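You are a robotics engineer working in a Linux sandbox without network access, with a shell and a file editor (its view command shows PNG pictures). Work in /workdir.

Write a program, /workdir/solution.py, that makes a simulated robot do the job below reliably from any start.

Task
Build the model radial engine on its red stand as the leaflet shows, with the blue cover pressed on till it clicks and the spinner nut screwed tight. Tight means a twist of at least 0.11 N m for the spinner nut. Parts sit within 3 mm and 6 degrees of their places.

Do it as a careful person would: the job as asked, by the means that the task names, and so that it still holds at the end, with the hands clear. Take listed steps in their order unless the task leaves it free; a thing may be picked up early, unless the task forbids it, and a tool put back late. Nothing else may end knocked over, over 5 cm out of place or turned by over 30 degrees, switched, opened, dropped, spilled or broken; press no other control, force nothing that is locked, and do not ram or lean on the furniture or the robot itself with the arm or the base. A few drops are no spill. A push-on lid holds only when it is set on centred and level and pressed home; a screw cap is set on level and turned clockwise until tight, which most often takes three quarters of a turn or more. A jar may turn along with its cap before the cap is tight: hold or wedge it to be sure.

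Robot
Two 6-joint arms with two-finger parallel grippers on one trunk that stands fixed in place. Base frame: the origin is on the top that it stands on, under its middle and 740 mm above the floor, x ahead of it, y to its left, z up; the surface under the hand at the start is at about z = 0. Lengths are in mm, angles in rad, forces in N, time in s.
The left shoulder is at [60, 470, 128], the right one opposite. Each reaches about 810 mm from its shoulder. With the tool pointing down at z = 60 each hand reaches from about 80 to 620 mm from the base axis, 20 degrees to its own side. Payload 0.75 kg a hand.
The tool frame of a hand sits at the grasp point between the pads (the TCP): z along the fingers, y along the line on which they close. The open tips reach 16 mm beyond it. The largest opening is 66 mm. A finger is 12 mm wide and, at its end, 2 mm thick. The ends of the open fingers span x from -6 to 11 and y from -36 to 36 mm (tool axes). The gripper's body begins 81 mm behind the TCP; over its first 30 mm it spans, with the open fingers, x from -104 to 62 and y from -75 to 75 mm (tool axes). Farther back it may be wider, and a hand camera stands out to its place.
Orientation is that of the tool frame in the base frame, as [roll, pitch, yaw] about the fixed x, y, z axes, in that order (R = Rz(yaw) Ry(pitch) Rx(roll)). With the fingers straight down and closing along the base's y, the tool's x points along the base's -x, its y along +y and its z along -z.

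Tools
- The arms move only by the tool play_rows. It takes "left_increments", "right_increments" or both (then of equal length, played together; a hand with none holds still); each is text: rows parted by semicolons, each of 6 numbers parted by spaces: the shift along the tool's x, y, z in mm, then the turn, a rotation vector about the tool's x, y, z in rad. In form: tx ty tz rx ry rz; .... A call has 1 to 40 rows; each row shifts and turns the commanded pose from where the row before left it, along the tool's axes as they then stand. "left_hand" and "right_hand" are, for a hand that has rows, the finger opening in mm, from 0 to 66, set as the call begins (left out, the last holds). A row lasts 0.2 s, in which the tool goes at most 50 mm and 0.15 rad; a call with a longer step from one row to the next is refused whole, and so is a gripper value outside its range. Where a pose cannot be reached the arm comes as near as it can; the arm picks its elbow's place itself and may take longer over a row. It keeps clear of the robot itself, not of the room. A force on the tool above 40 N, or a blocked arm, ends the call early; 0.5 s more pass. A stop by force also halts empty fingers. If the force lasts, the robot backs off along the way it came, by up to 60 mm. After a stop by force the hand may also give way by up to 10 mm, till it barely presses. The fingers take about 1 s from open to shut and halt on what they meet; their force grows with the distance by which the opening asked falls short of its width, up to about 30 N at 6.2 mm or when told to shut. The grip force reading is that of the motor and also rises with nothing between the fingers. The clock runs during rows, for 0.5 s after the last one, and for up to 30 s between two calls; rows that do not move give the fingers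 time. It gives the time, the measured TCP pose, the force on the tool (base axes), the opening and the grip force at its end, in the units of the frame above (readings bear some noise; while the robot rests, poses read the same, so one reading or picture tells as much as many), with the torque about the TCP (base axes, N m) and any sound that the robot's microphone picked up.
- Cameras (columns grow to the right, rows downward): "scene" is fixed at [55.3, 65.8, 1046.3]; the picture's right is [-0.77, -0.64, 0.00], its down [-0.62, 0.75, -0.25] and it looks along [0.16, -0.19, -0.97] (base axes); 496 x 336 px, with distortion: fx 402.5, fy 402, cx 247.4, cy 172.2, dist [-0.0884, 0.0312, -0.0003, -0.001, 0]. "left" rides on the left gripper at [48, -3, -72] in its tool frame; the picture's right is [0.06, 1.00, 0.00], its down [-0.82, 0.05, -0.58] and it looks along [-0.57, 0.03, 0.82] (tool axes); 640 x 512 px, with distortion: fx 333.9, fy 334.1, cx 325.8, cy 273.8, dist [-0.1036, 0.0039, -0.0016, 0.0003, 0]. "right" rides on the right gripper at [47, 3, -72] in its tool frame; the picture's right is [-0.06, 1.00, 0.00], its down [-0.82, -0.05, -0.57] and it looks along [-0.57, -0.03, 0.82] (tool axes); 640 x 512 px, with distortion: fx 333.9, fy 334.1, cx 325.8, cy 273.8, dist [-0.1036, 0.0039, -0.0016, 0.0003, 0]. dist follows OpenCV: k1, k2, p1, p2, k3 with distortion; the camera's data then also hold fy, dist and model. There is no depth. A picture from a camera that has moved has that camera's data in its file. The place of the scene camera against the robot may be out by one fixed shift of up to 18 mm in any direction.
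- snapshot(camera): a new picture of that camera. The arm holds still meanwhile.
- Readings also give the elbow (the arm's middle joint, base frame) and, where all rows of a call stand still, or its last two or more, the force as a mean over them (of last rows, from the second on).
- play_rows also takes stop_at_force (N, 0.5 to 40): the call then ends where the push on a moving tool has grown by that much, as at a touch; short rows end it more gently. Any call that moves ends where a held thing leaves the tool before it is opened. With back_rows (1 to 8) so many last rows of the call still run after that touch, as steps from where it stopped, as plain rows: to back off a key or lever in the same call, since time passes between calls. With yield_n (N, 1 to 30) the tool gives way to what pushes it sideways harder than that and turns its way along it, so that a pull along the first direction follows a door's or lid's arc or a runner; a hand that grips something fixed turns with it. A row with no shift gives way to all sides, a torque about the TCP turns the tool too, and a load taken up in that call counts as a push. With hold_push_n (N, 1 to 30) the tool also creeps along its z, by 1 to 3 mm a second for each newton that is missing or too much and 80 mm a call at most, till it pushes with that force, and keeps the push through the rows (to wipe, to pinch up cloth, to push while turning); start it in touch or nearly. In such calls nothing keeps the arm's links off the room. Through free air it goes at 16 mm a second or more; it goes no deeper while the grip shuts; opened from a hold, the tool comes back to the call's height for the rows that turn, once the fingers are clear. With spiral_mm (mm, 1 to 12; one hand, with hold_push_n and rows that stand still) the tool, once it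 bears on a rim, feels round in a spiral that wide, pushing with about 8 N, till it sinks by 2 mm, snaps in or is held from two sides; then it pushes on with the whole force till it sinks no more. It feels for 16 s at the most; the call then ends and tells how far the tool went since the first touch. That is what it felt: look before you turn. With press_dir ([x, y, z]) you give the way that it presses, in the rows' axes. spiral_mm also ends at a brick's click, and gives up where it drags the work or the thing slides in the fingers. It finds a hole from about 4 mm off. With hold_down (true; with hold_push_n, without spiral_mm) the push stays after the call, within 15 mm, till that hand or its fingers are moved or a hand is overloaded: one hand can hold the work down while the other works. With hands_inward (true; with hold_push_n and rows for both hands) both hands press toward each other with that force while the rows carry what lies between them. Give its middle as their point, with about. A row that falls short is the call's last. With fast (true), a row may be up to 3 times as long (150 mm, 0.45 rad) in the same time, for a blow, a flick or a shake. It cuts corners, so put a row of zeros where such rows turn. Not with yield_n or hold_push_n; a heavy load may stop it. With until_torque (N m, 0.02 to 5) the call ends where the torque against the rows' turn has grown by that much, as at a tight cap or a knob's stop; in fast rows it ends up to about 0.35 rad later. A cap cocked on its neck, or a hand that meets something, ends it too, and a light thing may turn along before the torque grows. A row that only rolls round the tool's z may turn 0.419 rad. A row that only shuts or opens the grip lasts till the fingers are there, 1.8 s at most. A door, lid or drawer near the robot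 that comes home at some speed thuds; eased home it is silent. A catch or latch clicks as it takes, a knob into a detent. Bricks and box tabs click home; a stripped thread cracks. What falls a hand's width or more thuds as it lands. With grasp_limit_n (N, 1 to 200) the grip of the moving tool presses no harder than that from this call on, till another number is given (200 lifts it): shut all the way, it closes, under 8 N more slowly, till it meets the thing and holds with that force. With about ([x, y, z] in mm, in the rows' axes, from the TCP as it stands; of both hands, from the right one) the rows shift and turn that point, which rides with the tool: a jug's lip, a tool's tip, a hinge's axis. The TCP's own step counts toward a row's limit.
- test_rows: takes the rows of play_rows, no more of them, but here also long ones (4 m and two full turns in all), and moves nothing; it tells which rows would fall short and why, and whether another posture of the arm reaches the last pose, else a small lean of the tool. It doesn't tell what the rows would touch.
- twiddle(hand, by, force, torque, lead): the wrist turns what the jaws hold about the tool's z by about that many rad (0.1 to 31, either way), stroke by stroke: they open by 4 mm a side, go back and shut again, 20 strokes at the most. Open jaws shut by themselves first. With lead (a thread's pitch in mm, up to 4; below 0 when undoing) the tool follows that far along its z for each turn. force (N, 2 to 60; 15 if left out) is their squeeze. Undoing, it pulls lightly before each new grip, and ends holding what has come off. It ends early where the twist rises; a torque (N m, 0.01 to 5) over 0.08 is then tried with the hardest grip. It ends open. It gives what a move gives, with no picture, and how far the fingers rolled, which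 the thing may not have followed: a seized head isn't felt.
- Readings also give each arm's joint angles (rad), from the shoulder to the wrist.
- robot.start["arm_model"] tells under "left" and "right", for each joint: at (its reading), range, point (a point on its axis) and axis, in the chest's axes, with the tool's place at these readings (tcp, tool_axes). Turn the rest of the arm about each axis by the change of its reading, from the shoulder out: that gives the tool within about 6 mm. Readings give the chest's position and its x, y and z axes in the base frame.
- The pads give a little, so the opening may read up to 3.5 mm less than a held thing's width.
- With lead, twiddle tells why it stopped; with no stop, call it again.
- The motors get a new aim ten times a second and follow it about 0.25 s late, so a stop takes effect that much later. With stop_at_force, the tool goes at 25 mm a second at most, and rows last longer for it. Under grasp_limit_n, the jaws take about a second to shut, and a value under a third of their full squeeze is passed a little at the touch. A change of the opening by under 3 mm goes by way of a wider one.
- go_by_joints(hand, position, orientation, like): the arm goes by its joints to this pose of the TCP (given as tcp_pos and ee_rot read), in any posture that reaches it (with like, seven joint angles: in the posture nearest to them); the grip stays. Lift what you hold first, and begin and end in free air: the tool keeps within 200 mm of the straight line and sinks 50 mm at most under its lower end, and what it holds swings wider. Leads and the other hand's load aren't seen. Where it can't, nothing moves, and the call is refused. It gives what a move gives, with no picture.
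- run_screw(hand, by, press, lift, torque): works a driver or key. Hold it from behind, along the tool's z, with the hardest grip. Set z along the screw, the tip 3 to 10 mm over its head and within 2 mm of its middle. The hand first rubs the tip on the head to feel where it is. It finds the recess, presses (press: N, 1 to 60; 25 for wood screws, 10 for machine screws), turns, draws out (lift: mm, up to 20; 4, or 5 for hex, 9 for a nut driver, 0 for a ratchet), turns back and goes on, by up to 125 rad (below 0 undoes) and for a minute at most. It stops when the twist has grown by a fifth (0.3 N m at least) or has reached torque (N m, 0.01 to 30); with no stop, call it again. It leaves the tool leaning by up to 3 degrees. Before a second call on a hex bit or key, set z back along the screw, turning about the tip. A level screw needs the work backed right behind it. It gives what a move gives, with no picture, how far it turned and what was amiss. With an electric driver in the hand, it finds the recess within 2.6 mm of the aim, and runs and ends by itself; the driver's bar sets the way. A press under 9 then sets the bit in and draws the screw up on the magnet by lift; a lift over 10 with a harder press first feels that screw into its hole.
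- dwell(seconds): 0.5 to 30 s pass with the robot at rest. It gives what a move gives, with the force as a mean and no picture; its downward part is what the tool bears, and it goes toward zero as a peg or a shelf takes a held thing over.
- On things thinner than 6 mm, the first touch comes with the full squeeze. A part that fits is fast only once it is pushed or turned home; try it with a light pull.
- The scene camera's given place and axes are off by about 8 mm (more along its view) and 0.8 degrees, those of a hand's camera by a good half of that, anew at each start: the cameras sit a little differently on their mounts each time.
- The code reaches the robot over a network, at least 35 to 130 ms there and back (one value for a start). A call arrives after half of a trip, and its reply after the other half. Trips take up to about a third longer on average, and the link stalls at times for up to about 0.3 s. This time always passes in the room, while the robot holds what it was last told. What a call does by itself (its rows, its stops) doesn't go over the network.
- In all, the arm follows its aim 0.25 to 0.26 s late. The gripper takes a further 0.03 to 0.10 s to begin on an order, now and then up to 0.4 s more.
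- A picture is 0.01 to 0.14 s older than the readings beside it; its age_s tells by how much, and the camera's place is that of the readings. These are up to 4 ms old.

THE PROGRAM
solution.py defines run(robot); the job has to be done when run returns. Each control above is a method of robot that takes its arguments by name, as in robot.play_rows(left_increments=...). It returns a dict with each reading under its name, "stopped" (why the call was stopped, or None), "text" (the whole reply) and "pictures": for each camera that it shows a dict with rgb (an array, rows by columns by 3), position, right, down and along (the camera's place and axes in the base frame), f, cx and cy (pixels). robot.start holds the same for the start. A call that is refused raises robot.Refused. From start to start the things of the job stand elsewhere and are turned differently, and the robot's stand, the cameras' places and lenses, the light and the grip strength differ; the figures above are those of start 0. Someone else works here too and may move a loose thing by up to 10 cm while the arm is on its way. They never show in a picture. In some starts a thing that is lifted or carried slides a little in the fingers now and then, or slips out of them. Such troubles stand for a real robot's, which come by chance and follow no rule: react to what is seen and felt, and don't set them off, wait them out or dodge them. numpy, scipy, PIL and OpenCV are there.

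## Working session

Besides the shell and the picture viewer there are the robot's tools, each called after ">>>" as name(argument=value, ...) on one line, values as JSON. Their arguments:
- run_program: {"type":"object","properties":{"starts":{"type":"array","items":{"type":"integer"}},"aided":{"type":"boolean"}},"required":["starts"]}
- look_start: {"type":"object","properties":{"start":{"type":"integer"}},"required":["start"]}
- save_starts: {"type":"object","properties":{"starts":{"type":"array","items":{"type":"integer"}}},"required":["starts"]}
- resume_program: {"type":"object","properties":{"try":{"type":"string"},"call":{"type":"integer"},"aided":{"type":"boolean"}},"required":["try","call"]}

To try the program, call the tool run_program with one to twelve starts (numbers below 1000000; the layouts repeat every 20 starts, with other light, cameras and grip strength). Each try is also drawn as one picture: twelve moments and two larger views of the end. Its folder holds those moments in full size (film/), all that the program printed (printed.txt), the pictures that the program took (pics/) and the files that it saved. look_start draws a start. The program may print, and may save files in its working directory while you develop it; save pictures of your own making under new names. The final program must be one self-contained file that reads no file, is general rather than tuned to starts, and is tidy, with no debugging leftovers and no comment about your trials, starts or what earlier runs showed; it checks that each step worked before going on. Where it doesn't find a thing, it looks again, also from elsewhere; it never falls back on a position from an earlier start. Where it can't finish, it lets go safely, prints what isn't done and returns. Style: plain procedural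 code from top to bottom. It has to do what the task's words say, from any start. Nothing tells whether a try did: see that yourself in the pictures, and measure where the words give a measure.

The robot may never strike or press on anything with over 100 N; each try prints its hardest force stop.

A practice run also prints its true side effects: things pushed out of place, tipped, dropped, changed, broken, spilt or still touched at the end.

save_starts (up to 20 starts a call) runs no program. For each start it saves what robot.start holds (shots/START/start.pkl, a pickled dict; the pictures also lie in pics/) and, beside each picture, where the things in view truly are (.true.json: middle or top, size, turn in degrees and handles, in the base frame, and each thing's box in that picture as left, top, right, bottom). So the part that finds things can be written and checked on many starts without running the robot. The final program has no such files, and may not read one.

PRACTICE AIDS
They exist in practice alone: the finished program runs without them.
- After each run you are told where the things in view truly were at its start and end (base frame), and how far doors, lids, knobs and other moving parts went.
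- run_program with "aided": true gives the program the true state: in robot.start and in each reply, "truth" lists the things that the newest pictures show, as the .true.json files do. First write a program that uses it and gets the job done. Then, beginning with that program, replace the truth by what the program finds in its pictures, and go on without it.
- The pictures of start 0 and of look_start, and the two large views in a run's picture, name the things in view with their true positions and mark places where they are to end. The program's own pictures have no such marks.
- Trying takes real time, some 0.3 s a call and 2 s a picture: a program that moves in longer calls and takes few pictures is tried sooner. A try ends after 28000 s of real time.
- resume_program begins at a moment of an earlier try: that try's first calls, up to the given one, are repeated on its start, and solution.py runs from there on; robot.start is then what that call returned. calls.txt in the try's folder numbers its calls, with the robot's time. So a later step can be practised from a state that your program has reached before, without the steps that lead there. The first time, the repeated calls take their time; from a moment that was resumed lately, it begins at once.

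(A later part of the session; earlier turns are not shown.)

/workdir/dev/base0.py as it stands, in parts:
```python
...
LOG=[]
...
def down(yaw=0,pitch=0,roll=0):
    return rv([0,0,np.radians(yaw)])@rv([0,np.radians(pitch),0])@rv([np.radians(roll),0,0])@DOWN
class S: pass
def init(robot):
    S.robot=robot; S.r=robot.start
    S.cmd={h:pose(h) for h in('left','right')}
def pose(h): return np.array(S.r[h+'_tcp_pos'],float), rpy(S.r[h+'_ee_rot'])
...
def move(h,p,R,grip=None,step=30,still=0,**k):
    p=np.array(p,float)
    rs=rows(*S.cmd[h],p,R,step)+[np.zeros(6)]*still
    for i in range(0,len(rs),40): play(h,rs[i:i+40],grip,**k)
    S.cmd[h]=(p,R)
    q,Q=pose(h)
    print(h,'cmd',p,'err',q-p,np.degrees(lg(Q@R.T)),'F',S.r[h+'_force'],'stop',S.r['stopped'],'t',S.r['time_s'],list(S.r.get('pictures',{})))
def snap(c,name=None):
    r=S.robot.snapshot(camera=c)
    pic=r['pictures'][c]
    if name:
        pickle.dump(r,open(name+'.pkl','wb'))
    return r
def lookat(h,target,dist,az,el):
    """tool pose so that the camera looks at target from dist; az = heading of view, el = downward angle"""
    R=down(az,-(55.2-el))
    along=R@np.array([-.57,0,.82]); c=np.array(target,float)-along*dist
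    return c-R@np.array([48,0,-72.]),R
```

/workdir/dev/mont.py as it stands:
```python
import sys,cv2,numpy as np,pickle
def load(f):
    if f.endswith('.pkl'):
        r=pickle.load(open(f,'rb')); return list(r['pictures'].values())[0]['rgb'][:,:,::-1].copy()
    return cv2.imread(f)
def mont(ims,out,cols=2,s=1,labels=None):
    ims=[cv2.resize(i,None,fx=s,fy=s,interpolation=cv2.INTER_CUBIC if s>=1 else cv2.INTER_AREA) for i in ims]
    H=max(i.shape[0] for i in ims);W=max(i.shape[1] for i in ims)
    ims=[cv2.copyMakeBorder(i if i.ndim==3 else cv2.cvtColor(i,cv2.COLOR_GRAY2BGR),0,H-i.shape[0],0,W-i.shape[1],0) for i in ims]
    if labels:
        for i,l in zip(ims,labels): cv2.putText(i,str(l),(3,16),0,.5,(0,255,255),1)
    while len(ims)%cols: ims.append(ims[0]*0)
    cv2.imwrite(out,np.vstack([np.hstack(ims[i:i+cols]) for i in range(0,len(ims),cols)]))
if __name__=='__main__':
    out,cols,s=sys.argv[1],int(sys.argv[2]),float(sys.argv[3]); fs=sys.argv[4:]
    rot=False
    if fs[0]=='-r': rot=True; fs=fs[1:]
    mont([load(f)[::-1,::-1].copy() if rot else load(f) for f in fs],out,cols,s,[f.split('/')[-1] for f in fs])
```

View /workdir/v/a.png

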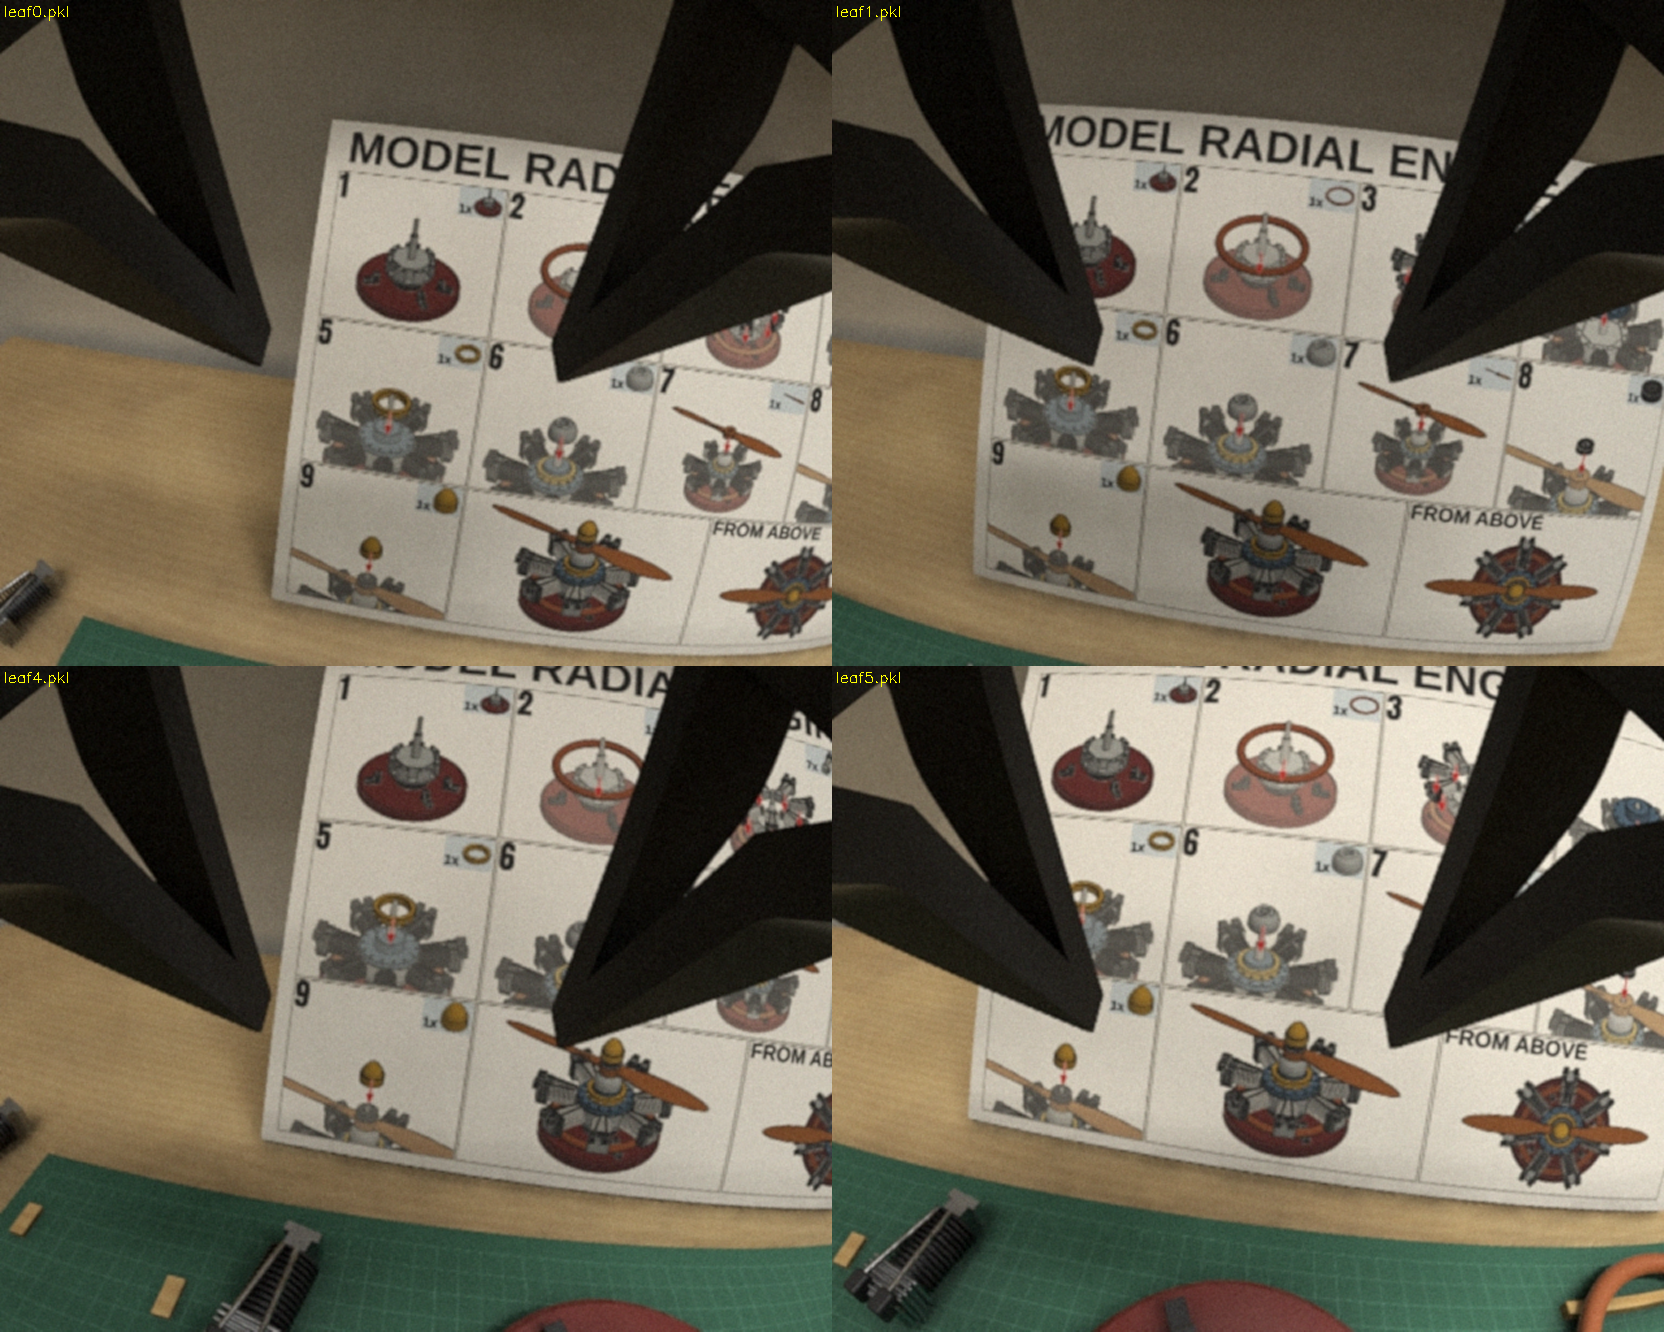

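```bash
cd /workdir; python3 - <<'EOF'
s=open('dev/base0.py').read()
s=s.replace("""    q,Q=pose(h)
    print(h,'cmd'""","""    q,Q=pose(h)
    if any('out of reach' in x for x in S.r): print('OUT OF REACH',[ (k,v) for k,v in S.r.items() if 'out of reach' in k]); S.cmd[h]=(q,Q)
    print(h,'cmd'""")
open('dev/base0.py','w').write(s)
EOF
cat dev/base0.py > solution.py; cat >> solution.py <<'EOF'
def run(robot):
    init(robot)
    move('left',[250,330,250],down())
    C=np.array([373,-50,0.])
    for i,(x,y,z,pt) in enumerate([(480,-140,170,-30),(490,-110,200,-35),(500,-130,130,-25),(470,-130,80,-25),(470,-80,80,-25)]):
        move('right',[x,y,z],down(8,pt))
        r=snap('right','leaf%d'%i)
    move('right',[430,-130,200],down())
    k=0
    for az,el,d in [(0,90,170),(0,55,160),(45,55,160),(90,55,160),(60,25,170),(100,20,170),(140,20,170)]:
        p,R=lookat('right',C+[0,0,65],d,az,el)
        move('right',p,R); snap('right','case%d'%k); k+=1
    p,R=S.cmd['right']; move('right',p+[0,0,100],R)
    move('right',[300,-250,200],down())
    k=0
    for P in ([293,-186,28],[289,-282,23],[223,-205,25],[155,-206,9]):
      for az,el,d in [(0,90,130),(0,45,130)]:
        p,R=lookat('right',P,d,az,el)
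        move('right',p,R); snap('right','part%d'%k); k+=1
    move('right',[250,-350,250],down())
    k=0
    for P,views in (([242,194,25],[(0,90,110),(0,45,110),(-60,45,110),(-90,35,110),(-135,45,110)]),([155,127,12],[(-57,90,120),(-57,50,120)]),([231,-2,24],[(-20,90,160),(-20,50,160)])):
      for az,el,d in views:
        p,R=lookat('left',P,d,az,el)
        move('left',p+[0,0,10],R); snap('left','cyl%d'%k); k+=1
      p,R=S.cmd['left']; move('left',p+[0,0,60],R)
    pickle.dump(LOG,open('log.pkl','wb'))
EOF
```

```text
(no output)
```

>>> run_program(starts=[16], aided=true)

```text
start 16: the program ran to its end; ended at 71 s after 66 calls; force stops 0; side effects: none; picture: runs/004_start16/film.png
truly, at the start (base frame, mm): exhaust ring middle [401.0, -246.0, 23.0], turned -90.0 degrees; finned cylinder middle [386.0, 264.0, 14.0], turned -34.0 degrees; finned cylinder middle [405.0, 126.0, 27.0], turned -145.0 degrees; finned cylinder middle [242.0, 194.0, 25.0], turned -2.0 degrees; finned cylinder middle [155.0, 127.0, 12.0], turned 33.0 degrees; finned cylinder middle [240.0, 259.0, 14.0], turned 27.0 degrees; finned cylinder middle [472.0, 258.0, 14.0], turned -20.0 degrees; finned cylinder middle [159.0, 7.0, 14.0], turned 107.0 degrees; ignition ring middle [289.0, -282.0, 23.0], turned -90.0 degrees; gear housing middle [155.0, -206.0, 9.0], turned 68.0 degrees; wooden propeller middle [231.0, -2.0, 24.0], turned -90.0 degrees; hub spacer middle [223.0, -178.0, 22.0], turned -90.0 degrees; blue cover middle [293.0, -186.0, 28.0], turned -90.0 degrees; spinner nut middle [223.0, -234.0, 30.0], turned -90.0 degrees; crankcase middle [373.0, -50.0, 73.0], turned -90.0 degrees; engine project board middle [335.0, -50.0, 13.0],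 turned -90.0 degrees
truly, at the end (base frame, mm): exhaust ring middle [401.0, -246.0, 23.0], turned -90.0 degrees; finned cylinder middle [386.0, 264.0, 14.0], turned -34.0 degrees; finned cylinder middle [405.0, 126.0, 27.0], turned -145.0 degrees; finned cylinder middle [316.0, 143.0, 25.0], turned -14.0 degrees; finned cylinder middle [155.0, 127.0, 12.0], turned 33.0 degrees; finned cylinder middle [240.0, 259.0, 14.0], turned 27.0 degrees; finned cylinder middle [472.0, 258.0, 14.0], turned -20.0 degrees; finned cylinder middle [159.0, 7.0, 14.0], turned 107.0 degrees; ignition ring middle [289.0, -282.0, 23.0], turned -90.0 degrees; gear housing middle [155.0, -206.0, 9.0], turned 68.0 degrees; wooden propeller middle [231.0, -2.0, 24.0], turned -90.0 degrees; hub spacer middle [223.0, -178.0, 22.0], turned -90.0 degrees; blue cover middle [293.0, -186.0, 28.0], turned -90.0 degrees; spinner nut middle [223.0, -234.0, 30.0], turned -90.0 degrees; engine project board middle [335.0, -50.0, 13.0], turned -90.0 degrees; crankcase middle [373.0, -50.0, 73.0], turned -90.0 degrees
] stop None t 29.8 []
right cmd [ 291.31 -186.     71.31] err [-4.41  0.4   0.29] [-0.22 -0.42 -0.06] F [-13.1, -10.3, -0.9] stop None t 31.6 []
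right cmd [ 261.19 -186.     57.43] err [-1.09  1.8  -5.13] [-0.99  0.92 -0.08] F [7.8, 13.1, -3.2] stop None t 33.6 []
right cmd [ 287.31 -282.     66.31] err [-4.81  1.7   0.59] [ 0.08 -0.31  0.33] F [-12.9, -7.0, -1.1] stop None t 35.7 []
right cmd [ 257.19 -282.     52.43] err [-0.79  1.5  -2.03] [-0.37  0.92 -0.27] F [8.3, 10.4, -2.5] stop None t 37.7 []
right cmd [ 221.31 -205.     68.31] err [-2.91 -1.5   0.99] [-0.31 -0.37  0.42] F [-10.9, -8.2, -0.5] stop None t 39.8 []
right cmd [ 191.19 -205.     54.43] err [-0.09  1.3  -3.53] [-1.22  0.58 -0.53] F [4.2, 12.5, -1.4] stop None t 41.8 []
right cmd [ 153.31 -206.     52.31] err [-1.41  0.8   0.09] [ 0.08 -0.82  0.27] F [-8.8, -9.8, -0.3] stop None t 43.9 []
right cmd [ 123.19 -206.     38.43] err [-0.39  1.3  -2.63] [-1.1   0.12 -0.29] F [2.5, 13.3, -3.5] stop None t 45.9 []
right cmd [ 250. -350.  250.] err [-4.8  1.9 -1.9] [ 0.09 -0.17  0.02] F [-7.6, -4.1, -9.6] stop None t 48.5 []
left cmd [240.32 194.    58.33] err [-2.42  1.6   3.97] [-0.07 -0.19  0.14] F [-10.2, 9.8, 1.0] stop None t 50.7 []
left cmd [224.31 194.    50.31] err [ 1.09 -0.7  -2.91] [0.48 0.29 0.41] F [6.7, -12.0, -1.4] stop None t 52.7 []
left cmd [233.15 209.32  50.31] err [ 0.05 -1.42 -1.81] [ 0.55  0.08 -0.04] F [4.7, -9.4, -2.4] stop None t 55.2 []
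left cmd [242.   214.08  47.  ] err [ 0.9  -2.88  1.4 ] [-0.2  -0.3  -0.22] F [5.2, -8.0, -1.3] stop None t 56.8 []
left cmd [254.51 206.51  50.31] err [-0.01  0.49  2.49] [-0.54 -0.14  0.47] F [-8.3, 10.2, -1.6] stop None t 58.9 []
left cmd [254.51 206.51 110.31] err [-1.51  2.29 -7.11] [ 0.54  0.7  -0.35] F [-2.0, 0.2, -8.4] stop None t 60.1 []
left cmd [154.08 128.41  55.32] err [3.52 2.19 2.08] [-0.6  -0.59 -0.33] F [-5.7, 16.5, -0.3] stop None t 63.3 []
left cmd [142.63 146.05  46.44] err [ 2.77 -0.05 -3.24] [ 0.83 -0.05 -0.06] F [3.7, -13.1, -2.5] stop None t 65.1 []
left cmd [142.63 146.05 106.44] err [  1.97   5.15 -10.04] [ 1.18 -0.16 -0.38] F [-1.0, 0.9, -9.8] stop None t 66.2 []
left cmd [229.41  -1.42 107.27] err [-1.71  1.42  4.43] [ 0.05 -0.77 -0.3 ] F [-12.7, 22.8, -3.8] stop None t 68.3 []
left cmd [185.53  14.55  89.04] err [ 2.17 -0.65 -9.34] [ 1.39  0.21 -0.21] F [5.6, -19.5, -0.8] stop None t 70.2 []
left cmd [185.53  14.55 149.04] err [  1.87   0.95 -16.54] [ 1.76 -0.11 -0.17] F [0.0, 2.6, -8.6] stop None t 71.2 []
```

```bash
cd /workdir/runs/004_start16; head -16 printed.txt | cut -c1-200; python3 /workdir/dev/mont.py /workdir/v/a.png 2 1.3 -r leaf0.pkl leaf1.pkl leaf3.pkl leaf4.pkl;  python3 /workdir/dev/mont.py /workdir/v/b.png 2 1.3 -r case0.pkl case1.pkl case4.pkl case5.pkl
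```

```text
left cmd [250. 330. 250.] err [ 2.1 -5.2  0.7] [-0.38 -0.17 -0.09] F [7.6, -7.5, 5.7] stop None t 2.2 []
right cmd [ 480. -140.  170.] err [-5.8 -0.9  1.5] [0.08 0.74 0.21] F [-9.4, -10.3, -2.0] stop None t 4.3 []
right cmd [ 490. -110.  200.] err [-3.  -2.2 -0.1] [-0.    0.57  0.05] F [-12.9, -15.0, -6.9] stop None t 5.4 []
right cmd [ 500. -130.  130.] err [0.6 2.4 5.3] [ 0.61 -0.42  0.09] F [-3.0, -0.9, 3.5] stop None t 6.8 []
right cmd [ 470. -130.   80.] err [ 2.  -1.3 -7.8] [-0.7   1.02 -0.08] F [11.0, 11.6, -0.3] stop None t 7.9 []
right cmd [470. -80.  80.] err [-1.9 -3.3  0.9] [-0.01  0.31  0.13] F [-12.7, -14.7, -2.3] stop None t 8.9 []
right cmd [ 430. -130.  200.] err [ 1.   1.3 -9.6] [-0.84  0.63  0.21] F [-9.9, -8.7, -8.7] stop None t 10.6 []
OUT OF REACH [('right hand out of reach, approached as far as the arm can', 'row 4 (row 4: joint 5 at its end (1 is at the shoulder); short by 7.0 mm and 0.035 rad)')]
right cmd [371.31 -50.   148.25] err [ 24.79 -34.3   21.55] [  0.27 -14.    -0.24] F [-12.9, -12.8, -4.4] stop None t 12.2 []
right cmd [329.59 -50.   124.05] err [ -1.09   2.   -14.95] [-1.59  1.51  0.34] F [13.1, 21.0, 1.9] stop None t 13.7 []
right cmd [342.31 -80.69 124.05] err [ -3.11   2.59 -14.35] [-1.54  1.01 -0.1 ] F [12.9, 19.4, 2.5] stop None t 15.7 []
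right cmd [373.   -93.41 124.05] err [-4.6   1.21 -1.45] [-0.49  0.21 -0.13] F [-13.4, -14.6, -5.3] stop None t 17.7 []
right cmd [ 334.92 -115.96   98.65] err [-0.92  1.06 -9.25] [-1.41  1.01  0.58] F [11.7, 10.8, -2.0] stop None t 19.8 []
right cmd [ 386.69 -127.61   91.89] err [-5.89 -0.29  0.01] [-0.26  0.36 -0.05] F [-14.9, -7.4, -1.0] stop None t 21.6 []
right cmd [ 433.37 -100.66   91.89] err [-2.37 -0.84  0.41] [-0.17  0.57 -0.33] F [-19.9, -12.8, -2.3] stop None t 23.4 []
right cmd [ 433.37 -100.66  191.89] err [-1.17 -0.34 -2.49] [-0.25  0.11 -0.09] F [-25.6, -16.1, -8.6] stop None t 24.9 []
```

View /workdir/v/a.png

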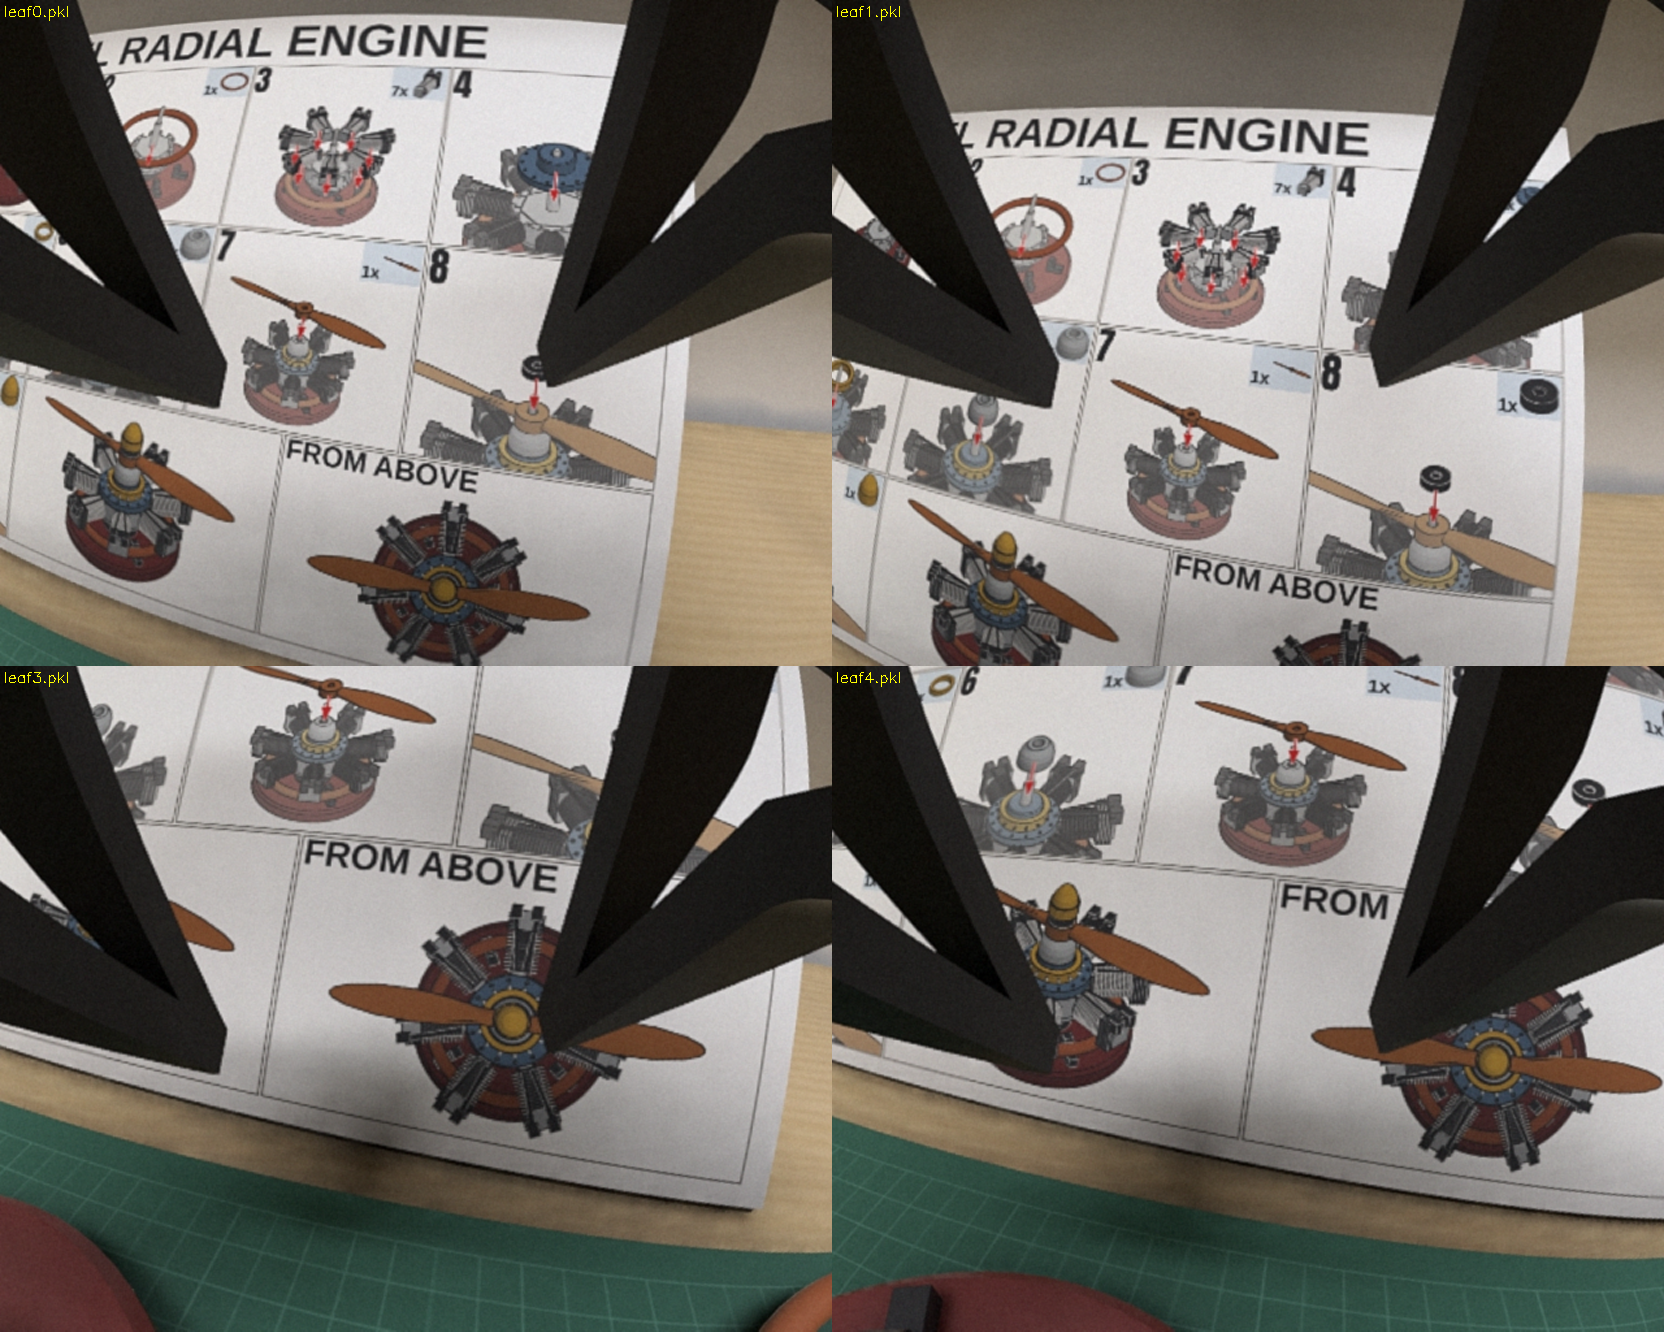

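View /workdir/v/b.png

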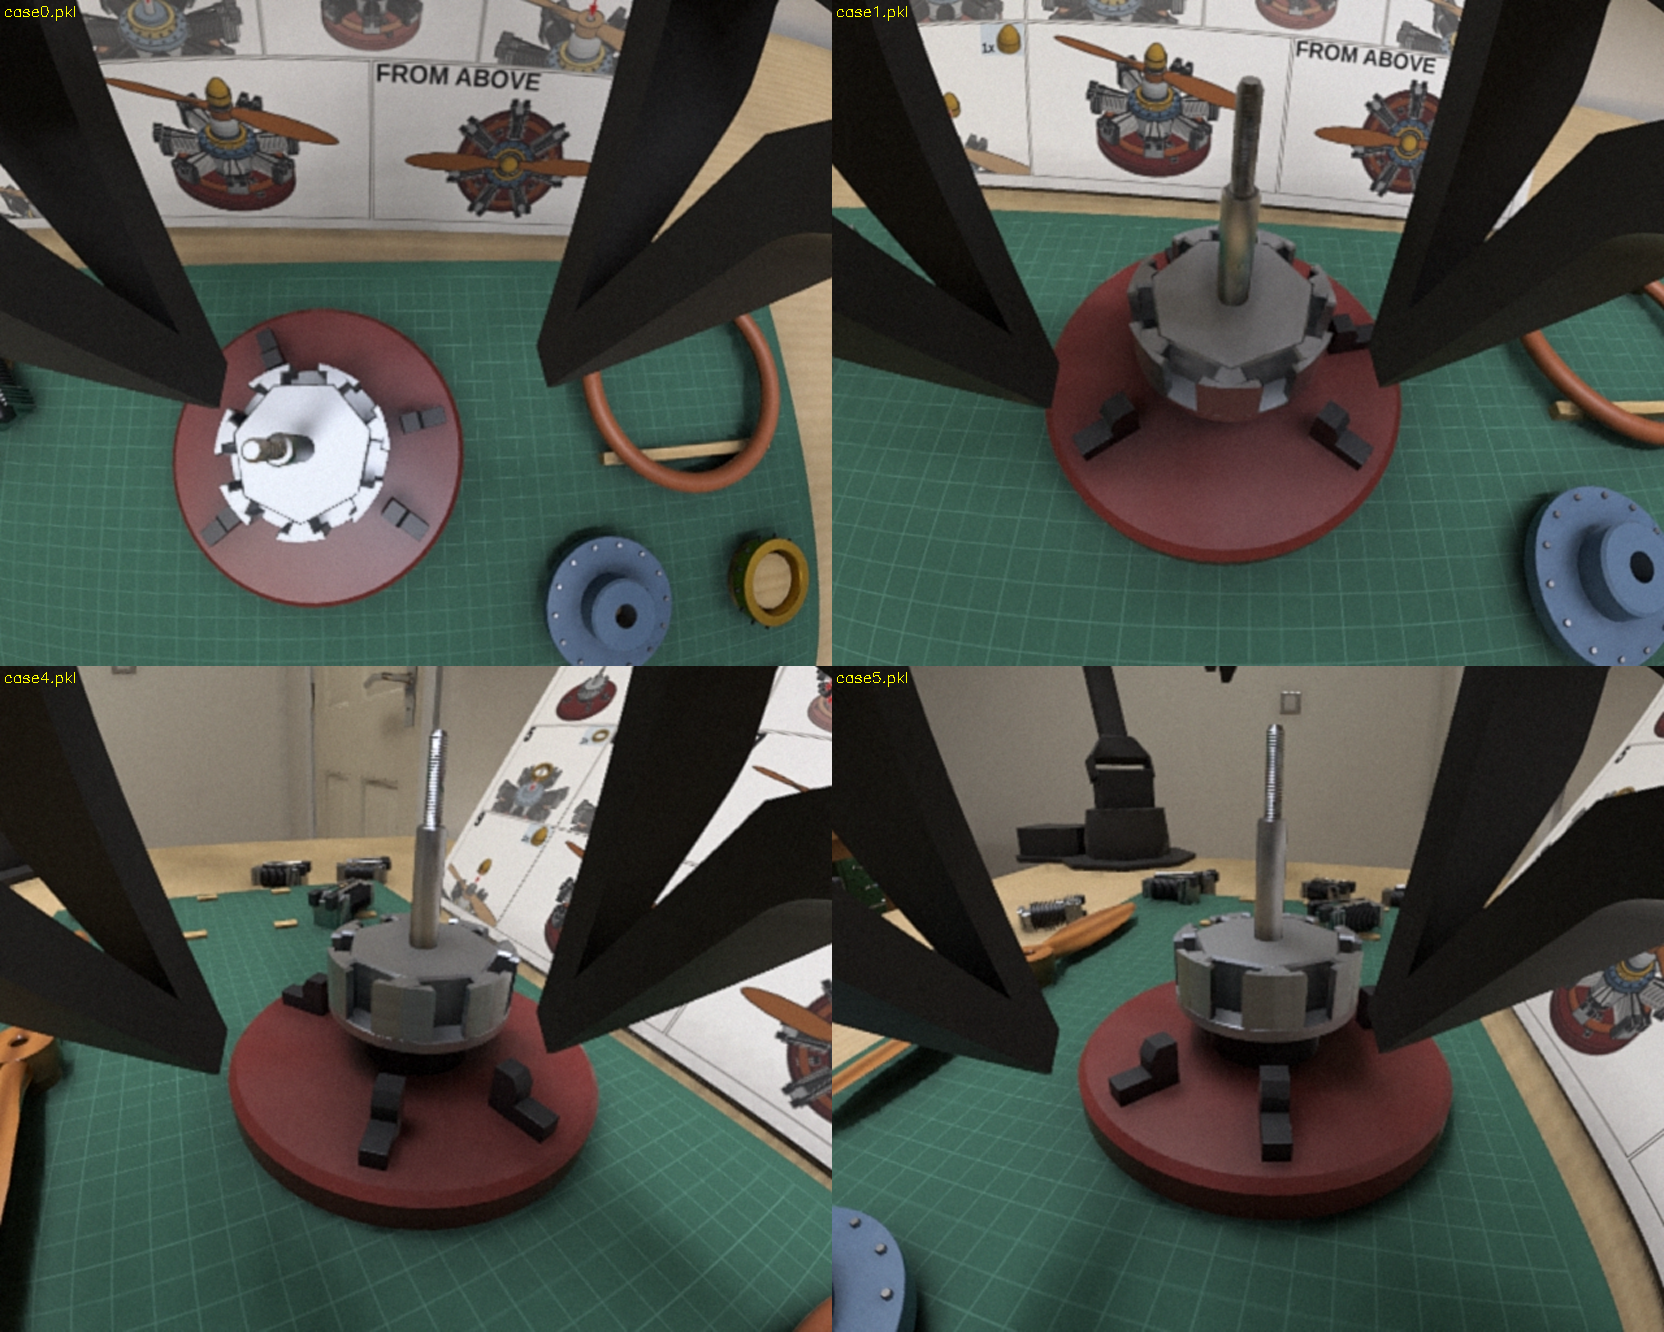

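```bash
cd /workdir/runs/004_start16; python3 /workdir/dev/mont.py /workdir/v/a.png 3 0.9 -r part0.pkl part1.pkl part2.pkl part3.pkl part4.pkl part5.pkl part6.pkl part7.pkl cyl7.pkl;  python3 /workdir/dev/mont.py /workdir/v/b.png 3 0.9 -r cyl0.pkl cyl1.pkl cyl2.pkl cyl4.pkl cyl5.pkl cyl6.pkl 
```

```text
(no output)
```

View /workdir/v/a.png

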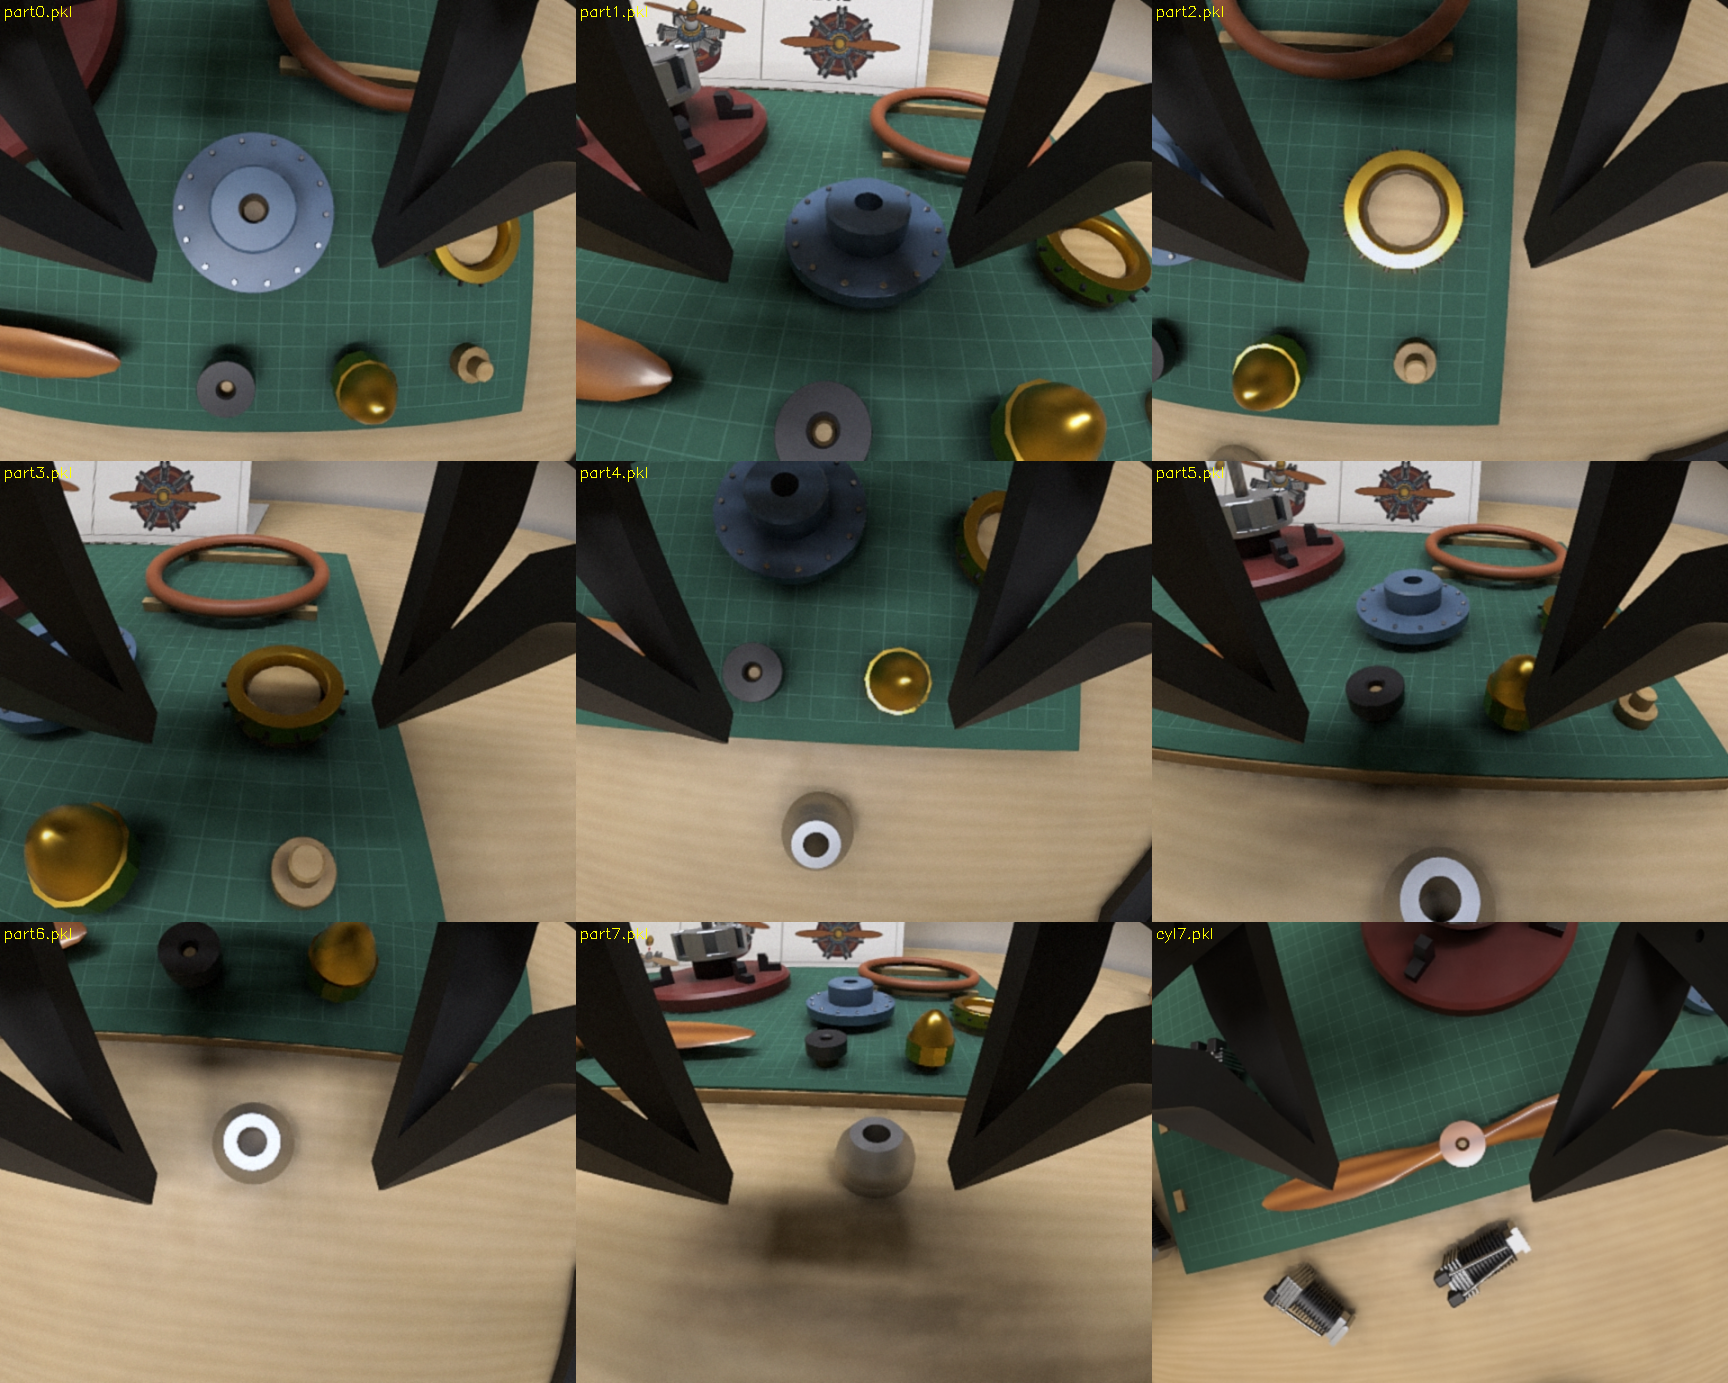

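View /workdir/v/b.png

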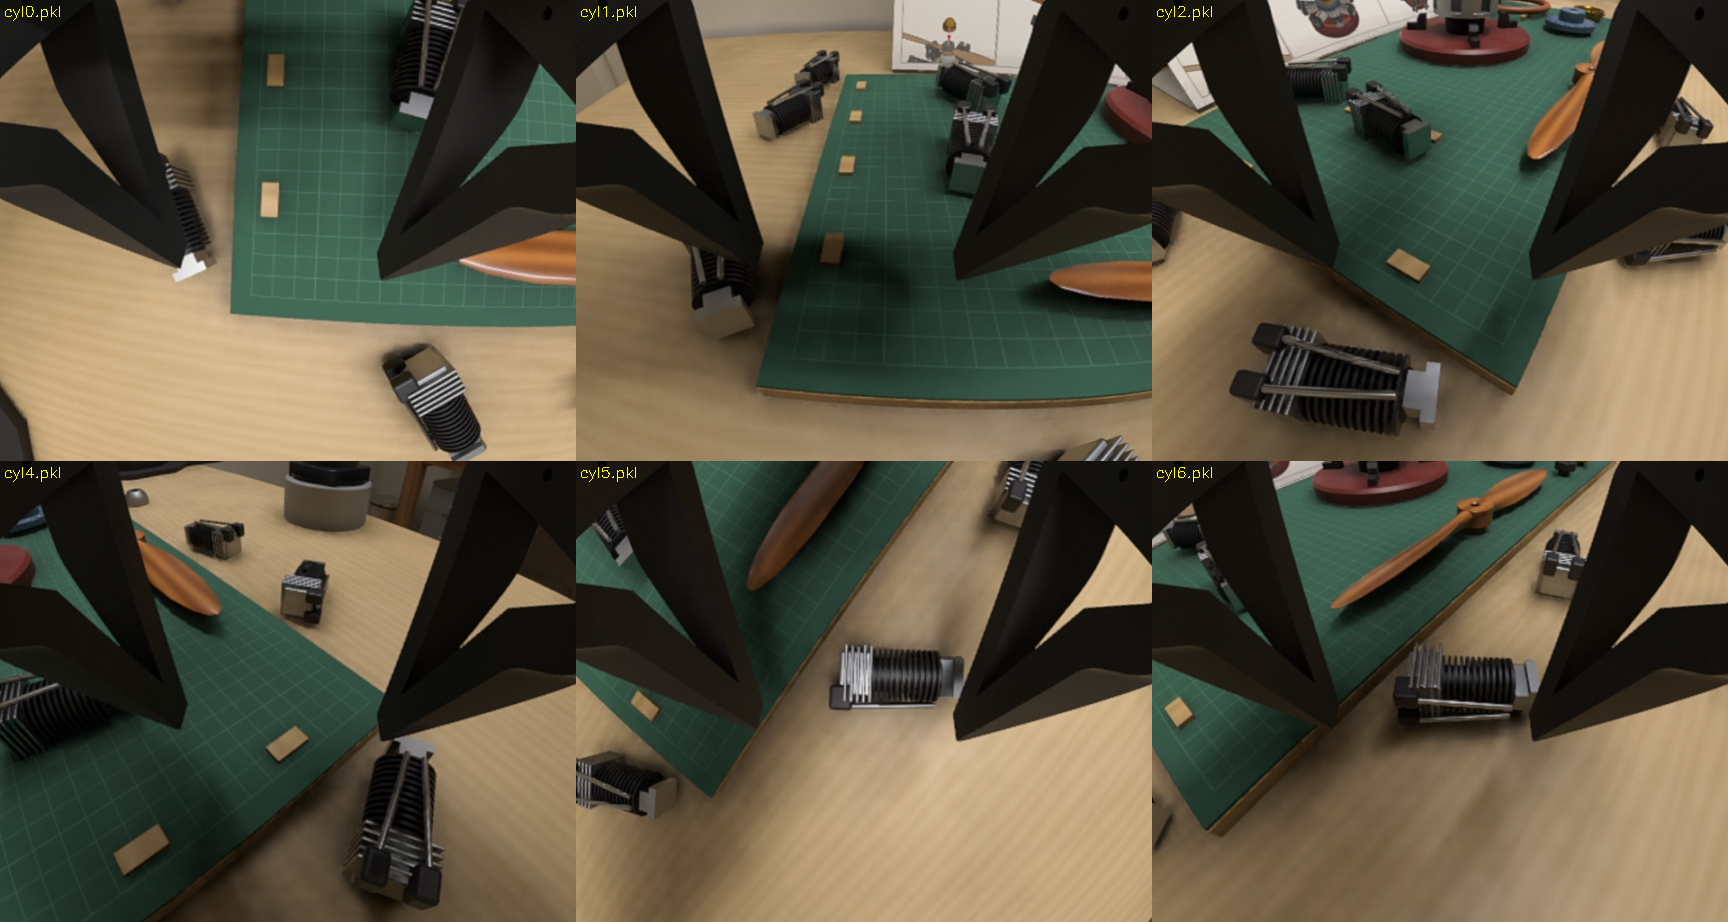

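```bash
cd /workdir
python3 -c "import torch" 2>&1 | tail -1; pip list 2>/dev/null | head -40; which gcc cc g++
cat > dev/geo.py <<'EOF'
import numpy as np, cv2, pickle
from scipy.spatial.transform import Rotation as Rot
np.set_printoptions(precision=2, suppress=True, linewidth=170)
def rv(v): return Rot.from_rotvec(v).as_matrix()
def lg(R): return Rot.from_matrix(R).as_rotvec()
def loadpic(f):
    r=pickle.load(open(f,'rb')); p=list(r['pictures'].values())[0]
    R=np.array([p['right'],p['down'],p['along']],float).T
    u,s,vt=np.linalg.svd(R); R=u@vt
    return dict(rgb=p['rgb'],R=R,c=np.array(p['position'],float),K=np.array([[p['f'],0,p['cx']],[0,p['fy'],p['cy']],[0,0,1]]),D=np.array(p['dist'],float),truth=r.get('truth'))
def proj(p,X,R=None,c=None):
    R=p['R'] if R is None else R; c=p['c'] if c is None else c
    Y=(np.asarray(X,float)-c)@R
    z=np.maximum(Y[...,2],1e-3)
    x,y=Y[...,0]/z,Y[...,1]/z
    k1,k2,p1,p2,_=p['D']; r2=np.minimum(x*x+y*y,3.); g=1+k1*r2+k2*r2*r2
    K=p['K']
    return np.stack([K[0,0]*(x*g+2*p1*x*y+p2*(r2+2*x*x))+K[0,2],K[1,1]*(y*g+p1*(r2+2*y*y)+2*p2*x*y)+K[1,2]],-1)
def rays(p,uv):
    n=cv2.undistortPointsIter(np.asarray(uv,float).reshape(-1,1,2),p['K'],p['D'],None,None,(3,30,1e-9)).reshape(-1,2)
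    return np.c_[n,np.ones(len(n))]
def ortho(p,x0,x1,y0,y1,z,s,R=None,c=None):
    xs=np.arange(x1,x0,-1/s); ys=np.arange(y1,y0,-1/s)
    X=np.stack(np.broadcast_arrays(xs[:,None],ys[None,:],z),-1)
    uv=proj(p,X,R,c).astype('f4')
    return cv2.remap(p['rgb'],uv[...,0],uv[...,1],cv2.INTER_CUBIC)
EOF
cd dev; python3 -c "
from geo import *
from mont import mont
a=loadpic('../runs/004_start16/case0.pkl'); b=loadpic('../runs/004_start16/cyl0.pkl')
mont([ortho(a,230,500,-200,70,11,3)[:,:,::-1],ortho(b,170,440,30,300,11,3)[:,:,::-1]],'../v/a.png',2,1)
"
```

```text
ModuleNotFoundError: No module named 'torch'which: no gcc in (/usr/local/sbin:/usr/local/bin:/usr/sbin:/usr/bin:/sbin:/bin)
which: no cc in (/usr/local/sbin:/usr/local/bin:/usr/sbin:/usr/bin:/sbin:/bin)
which: no g++ in (/usr/local/sbin:/usr/local/bin:/usr/sbin:/usr/bin:/sbin:/bin)
```

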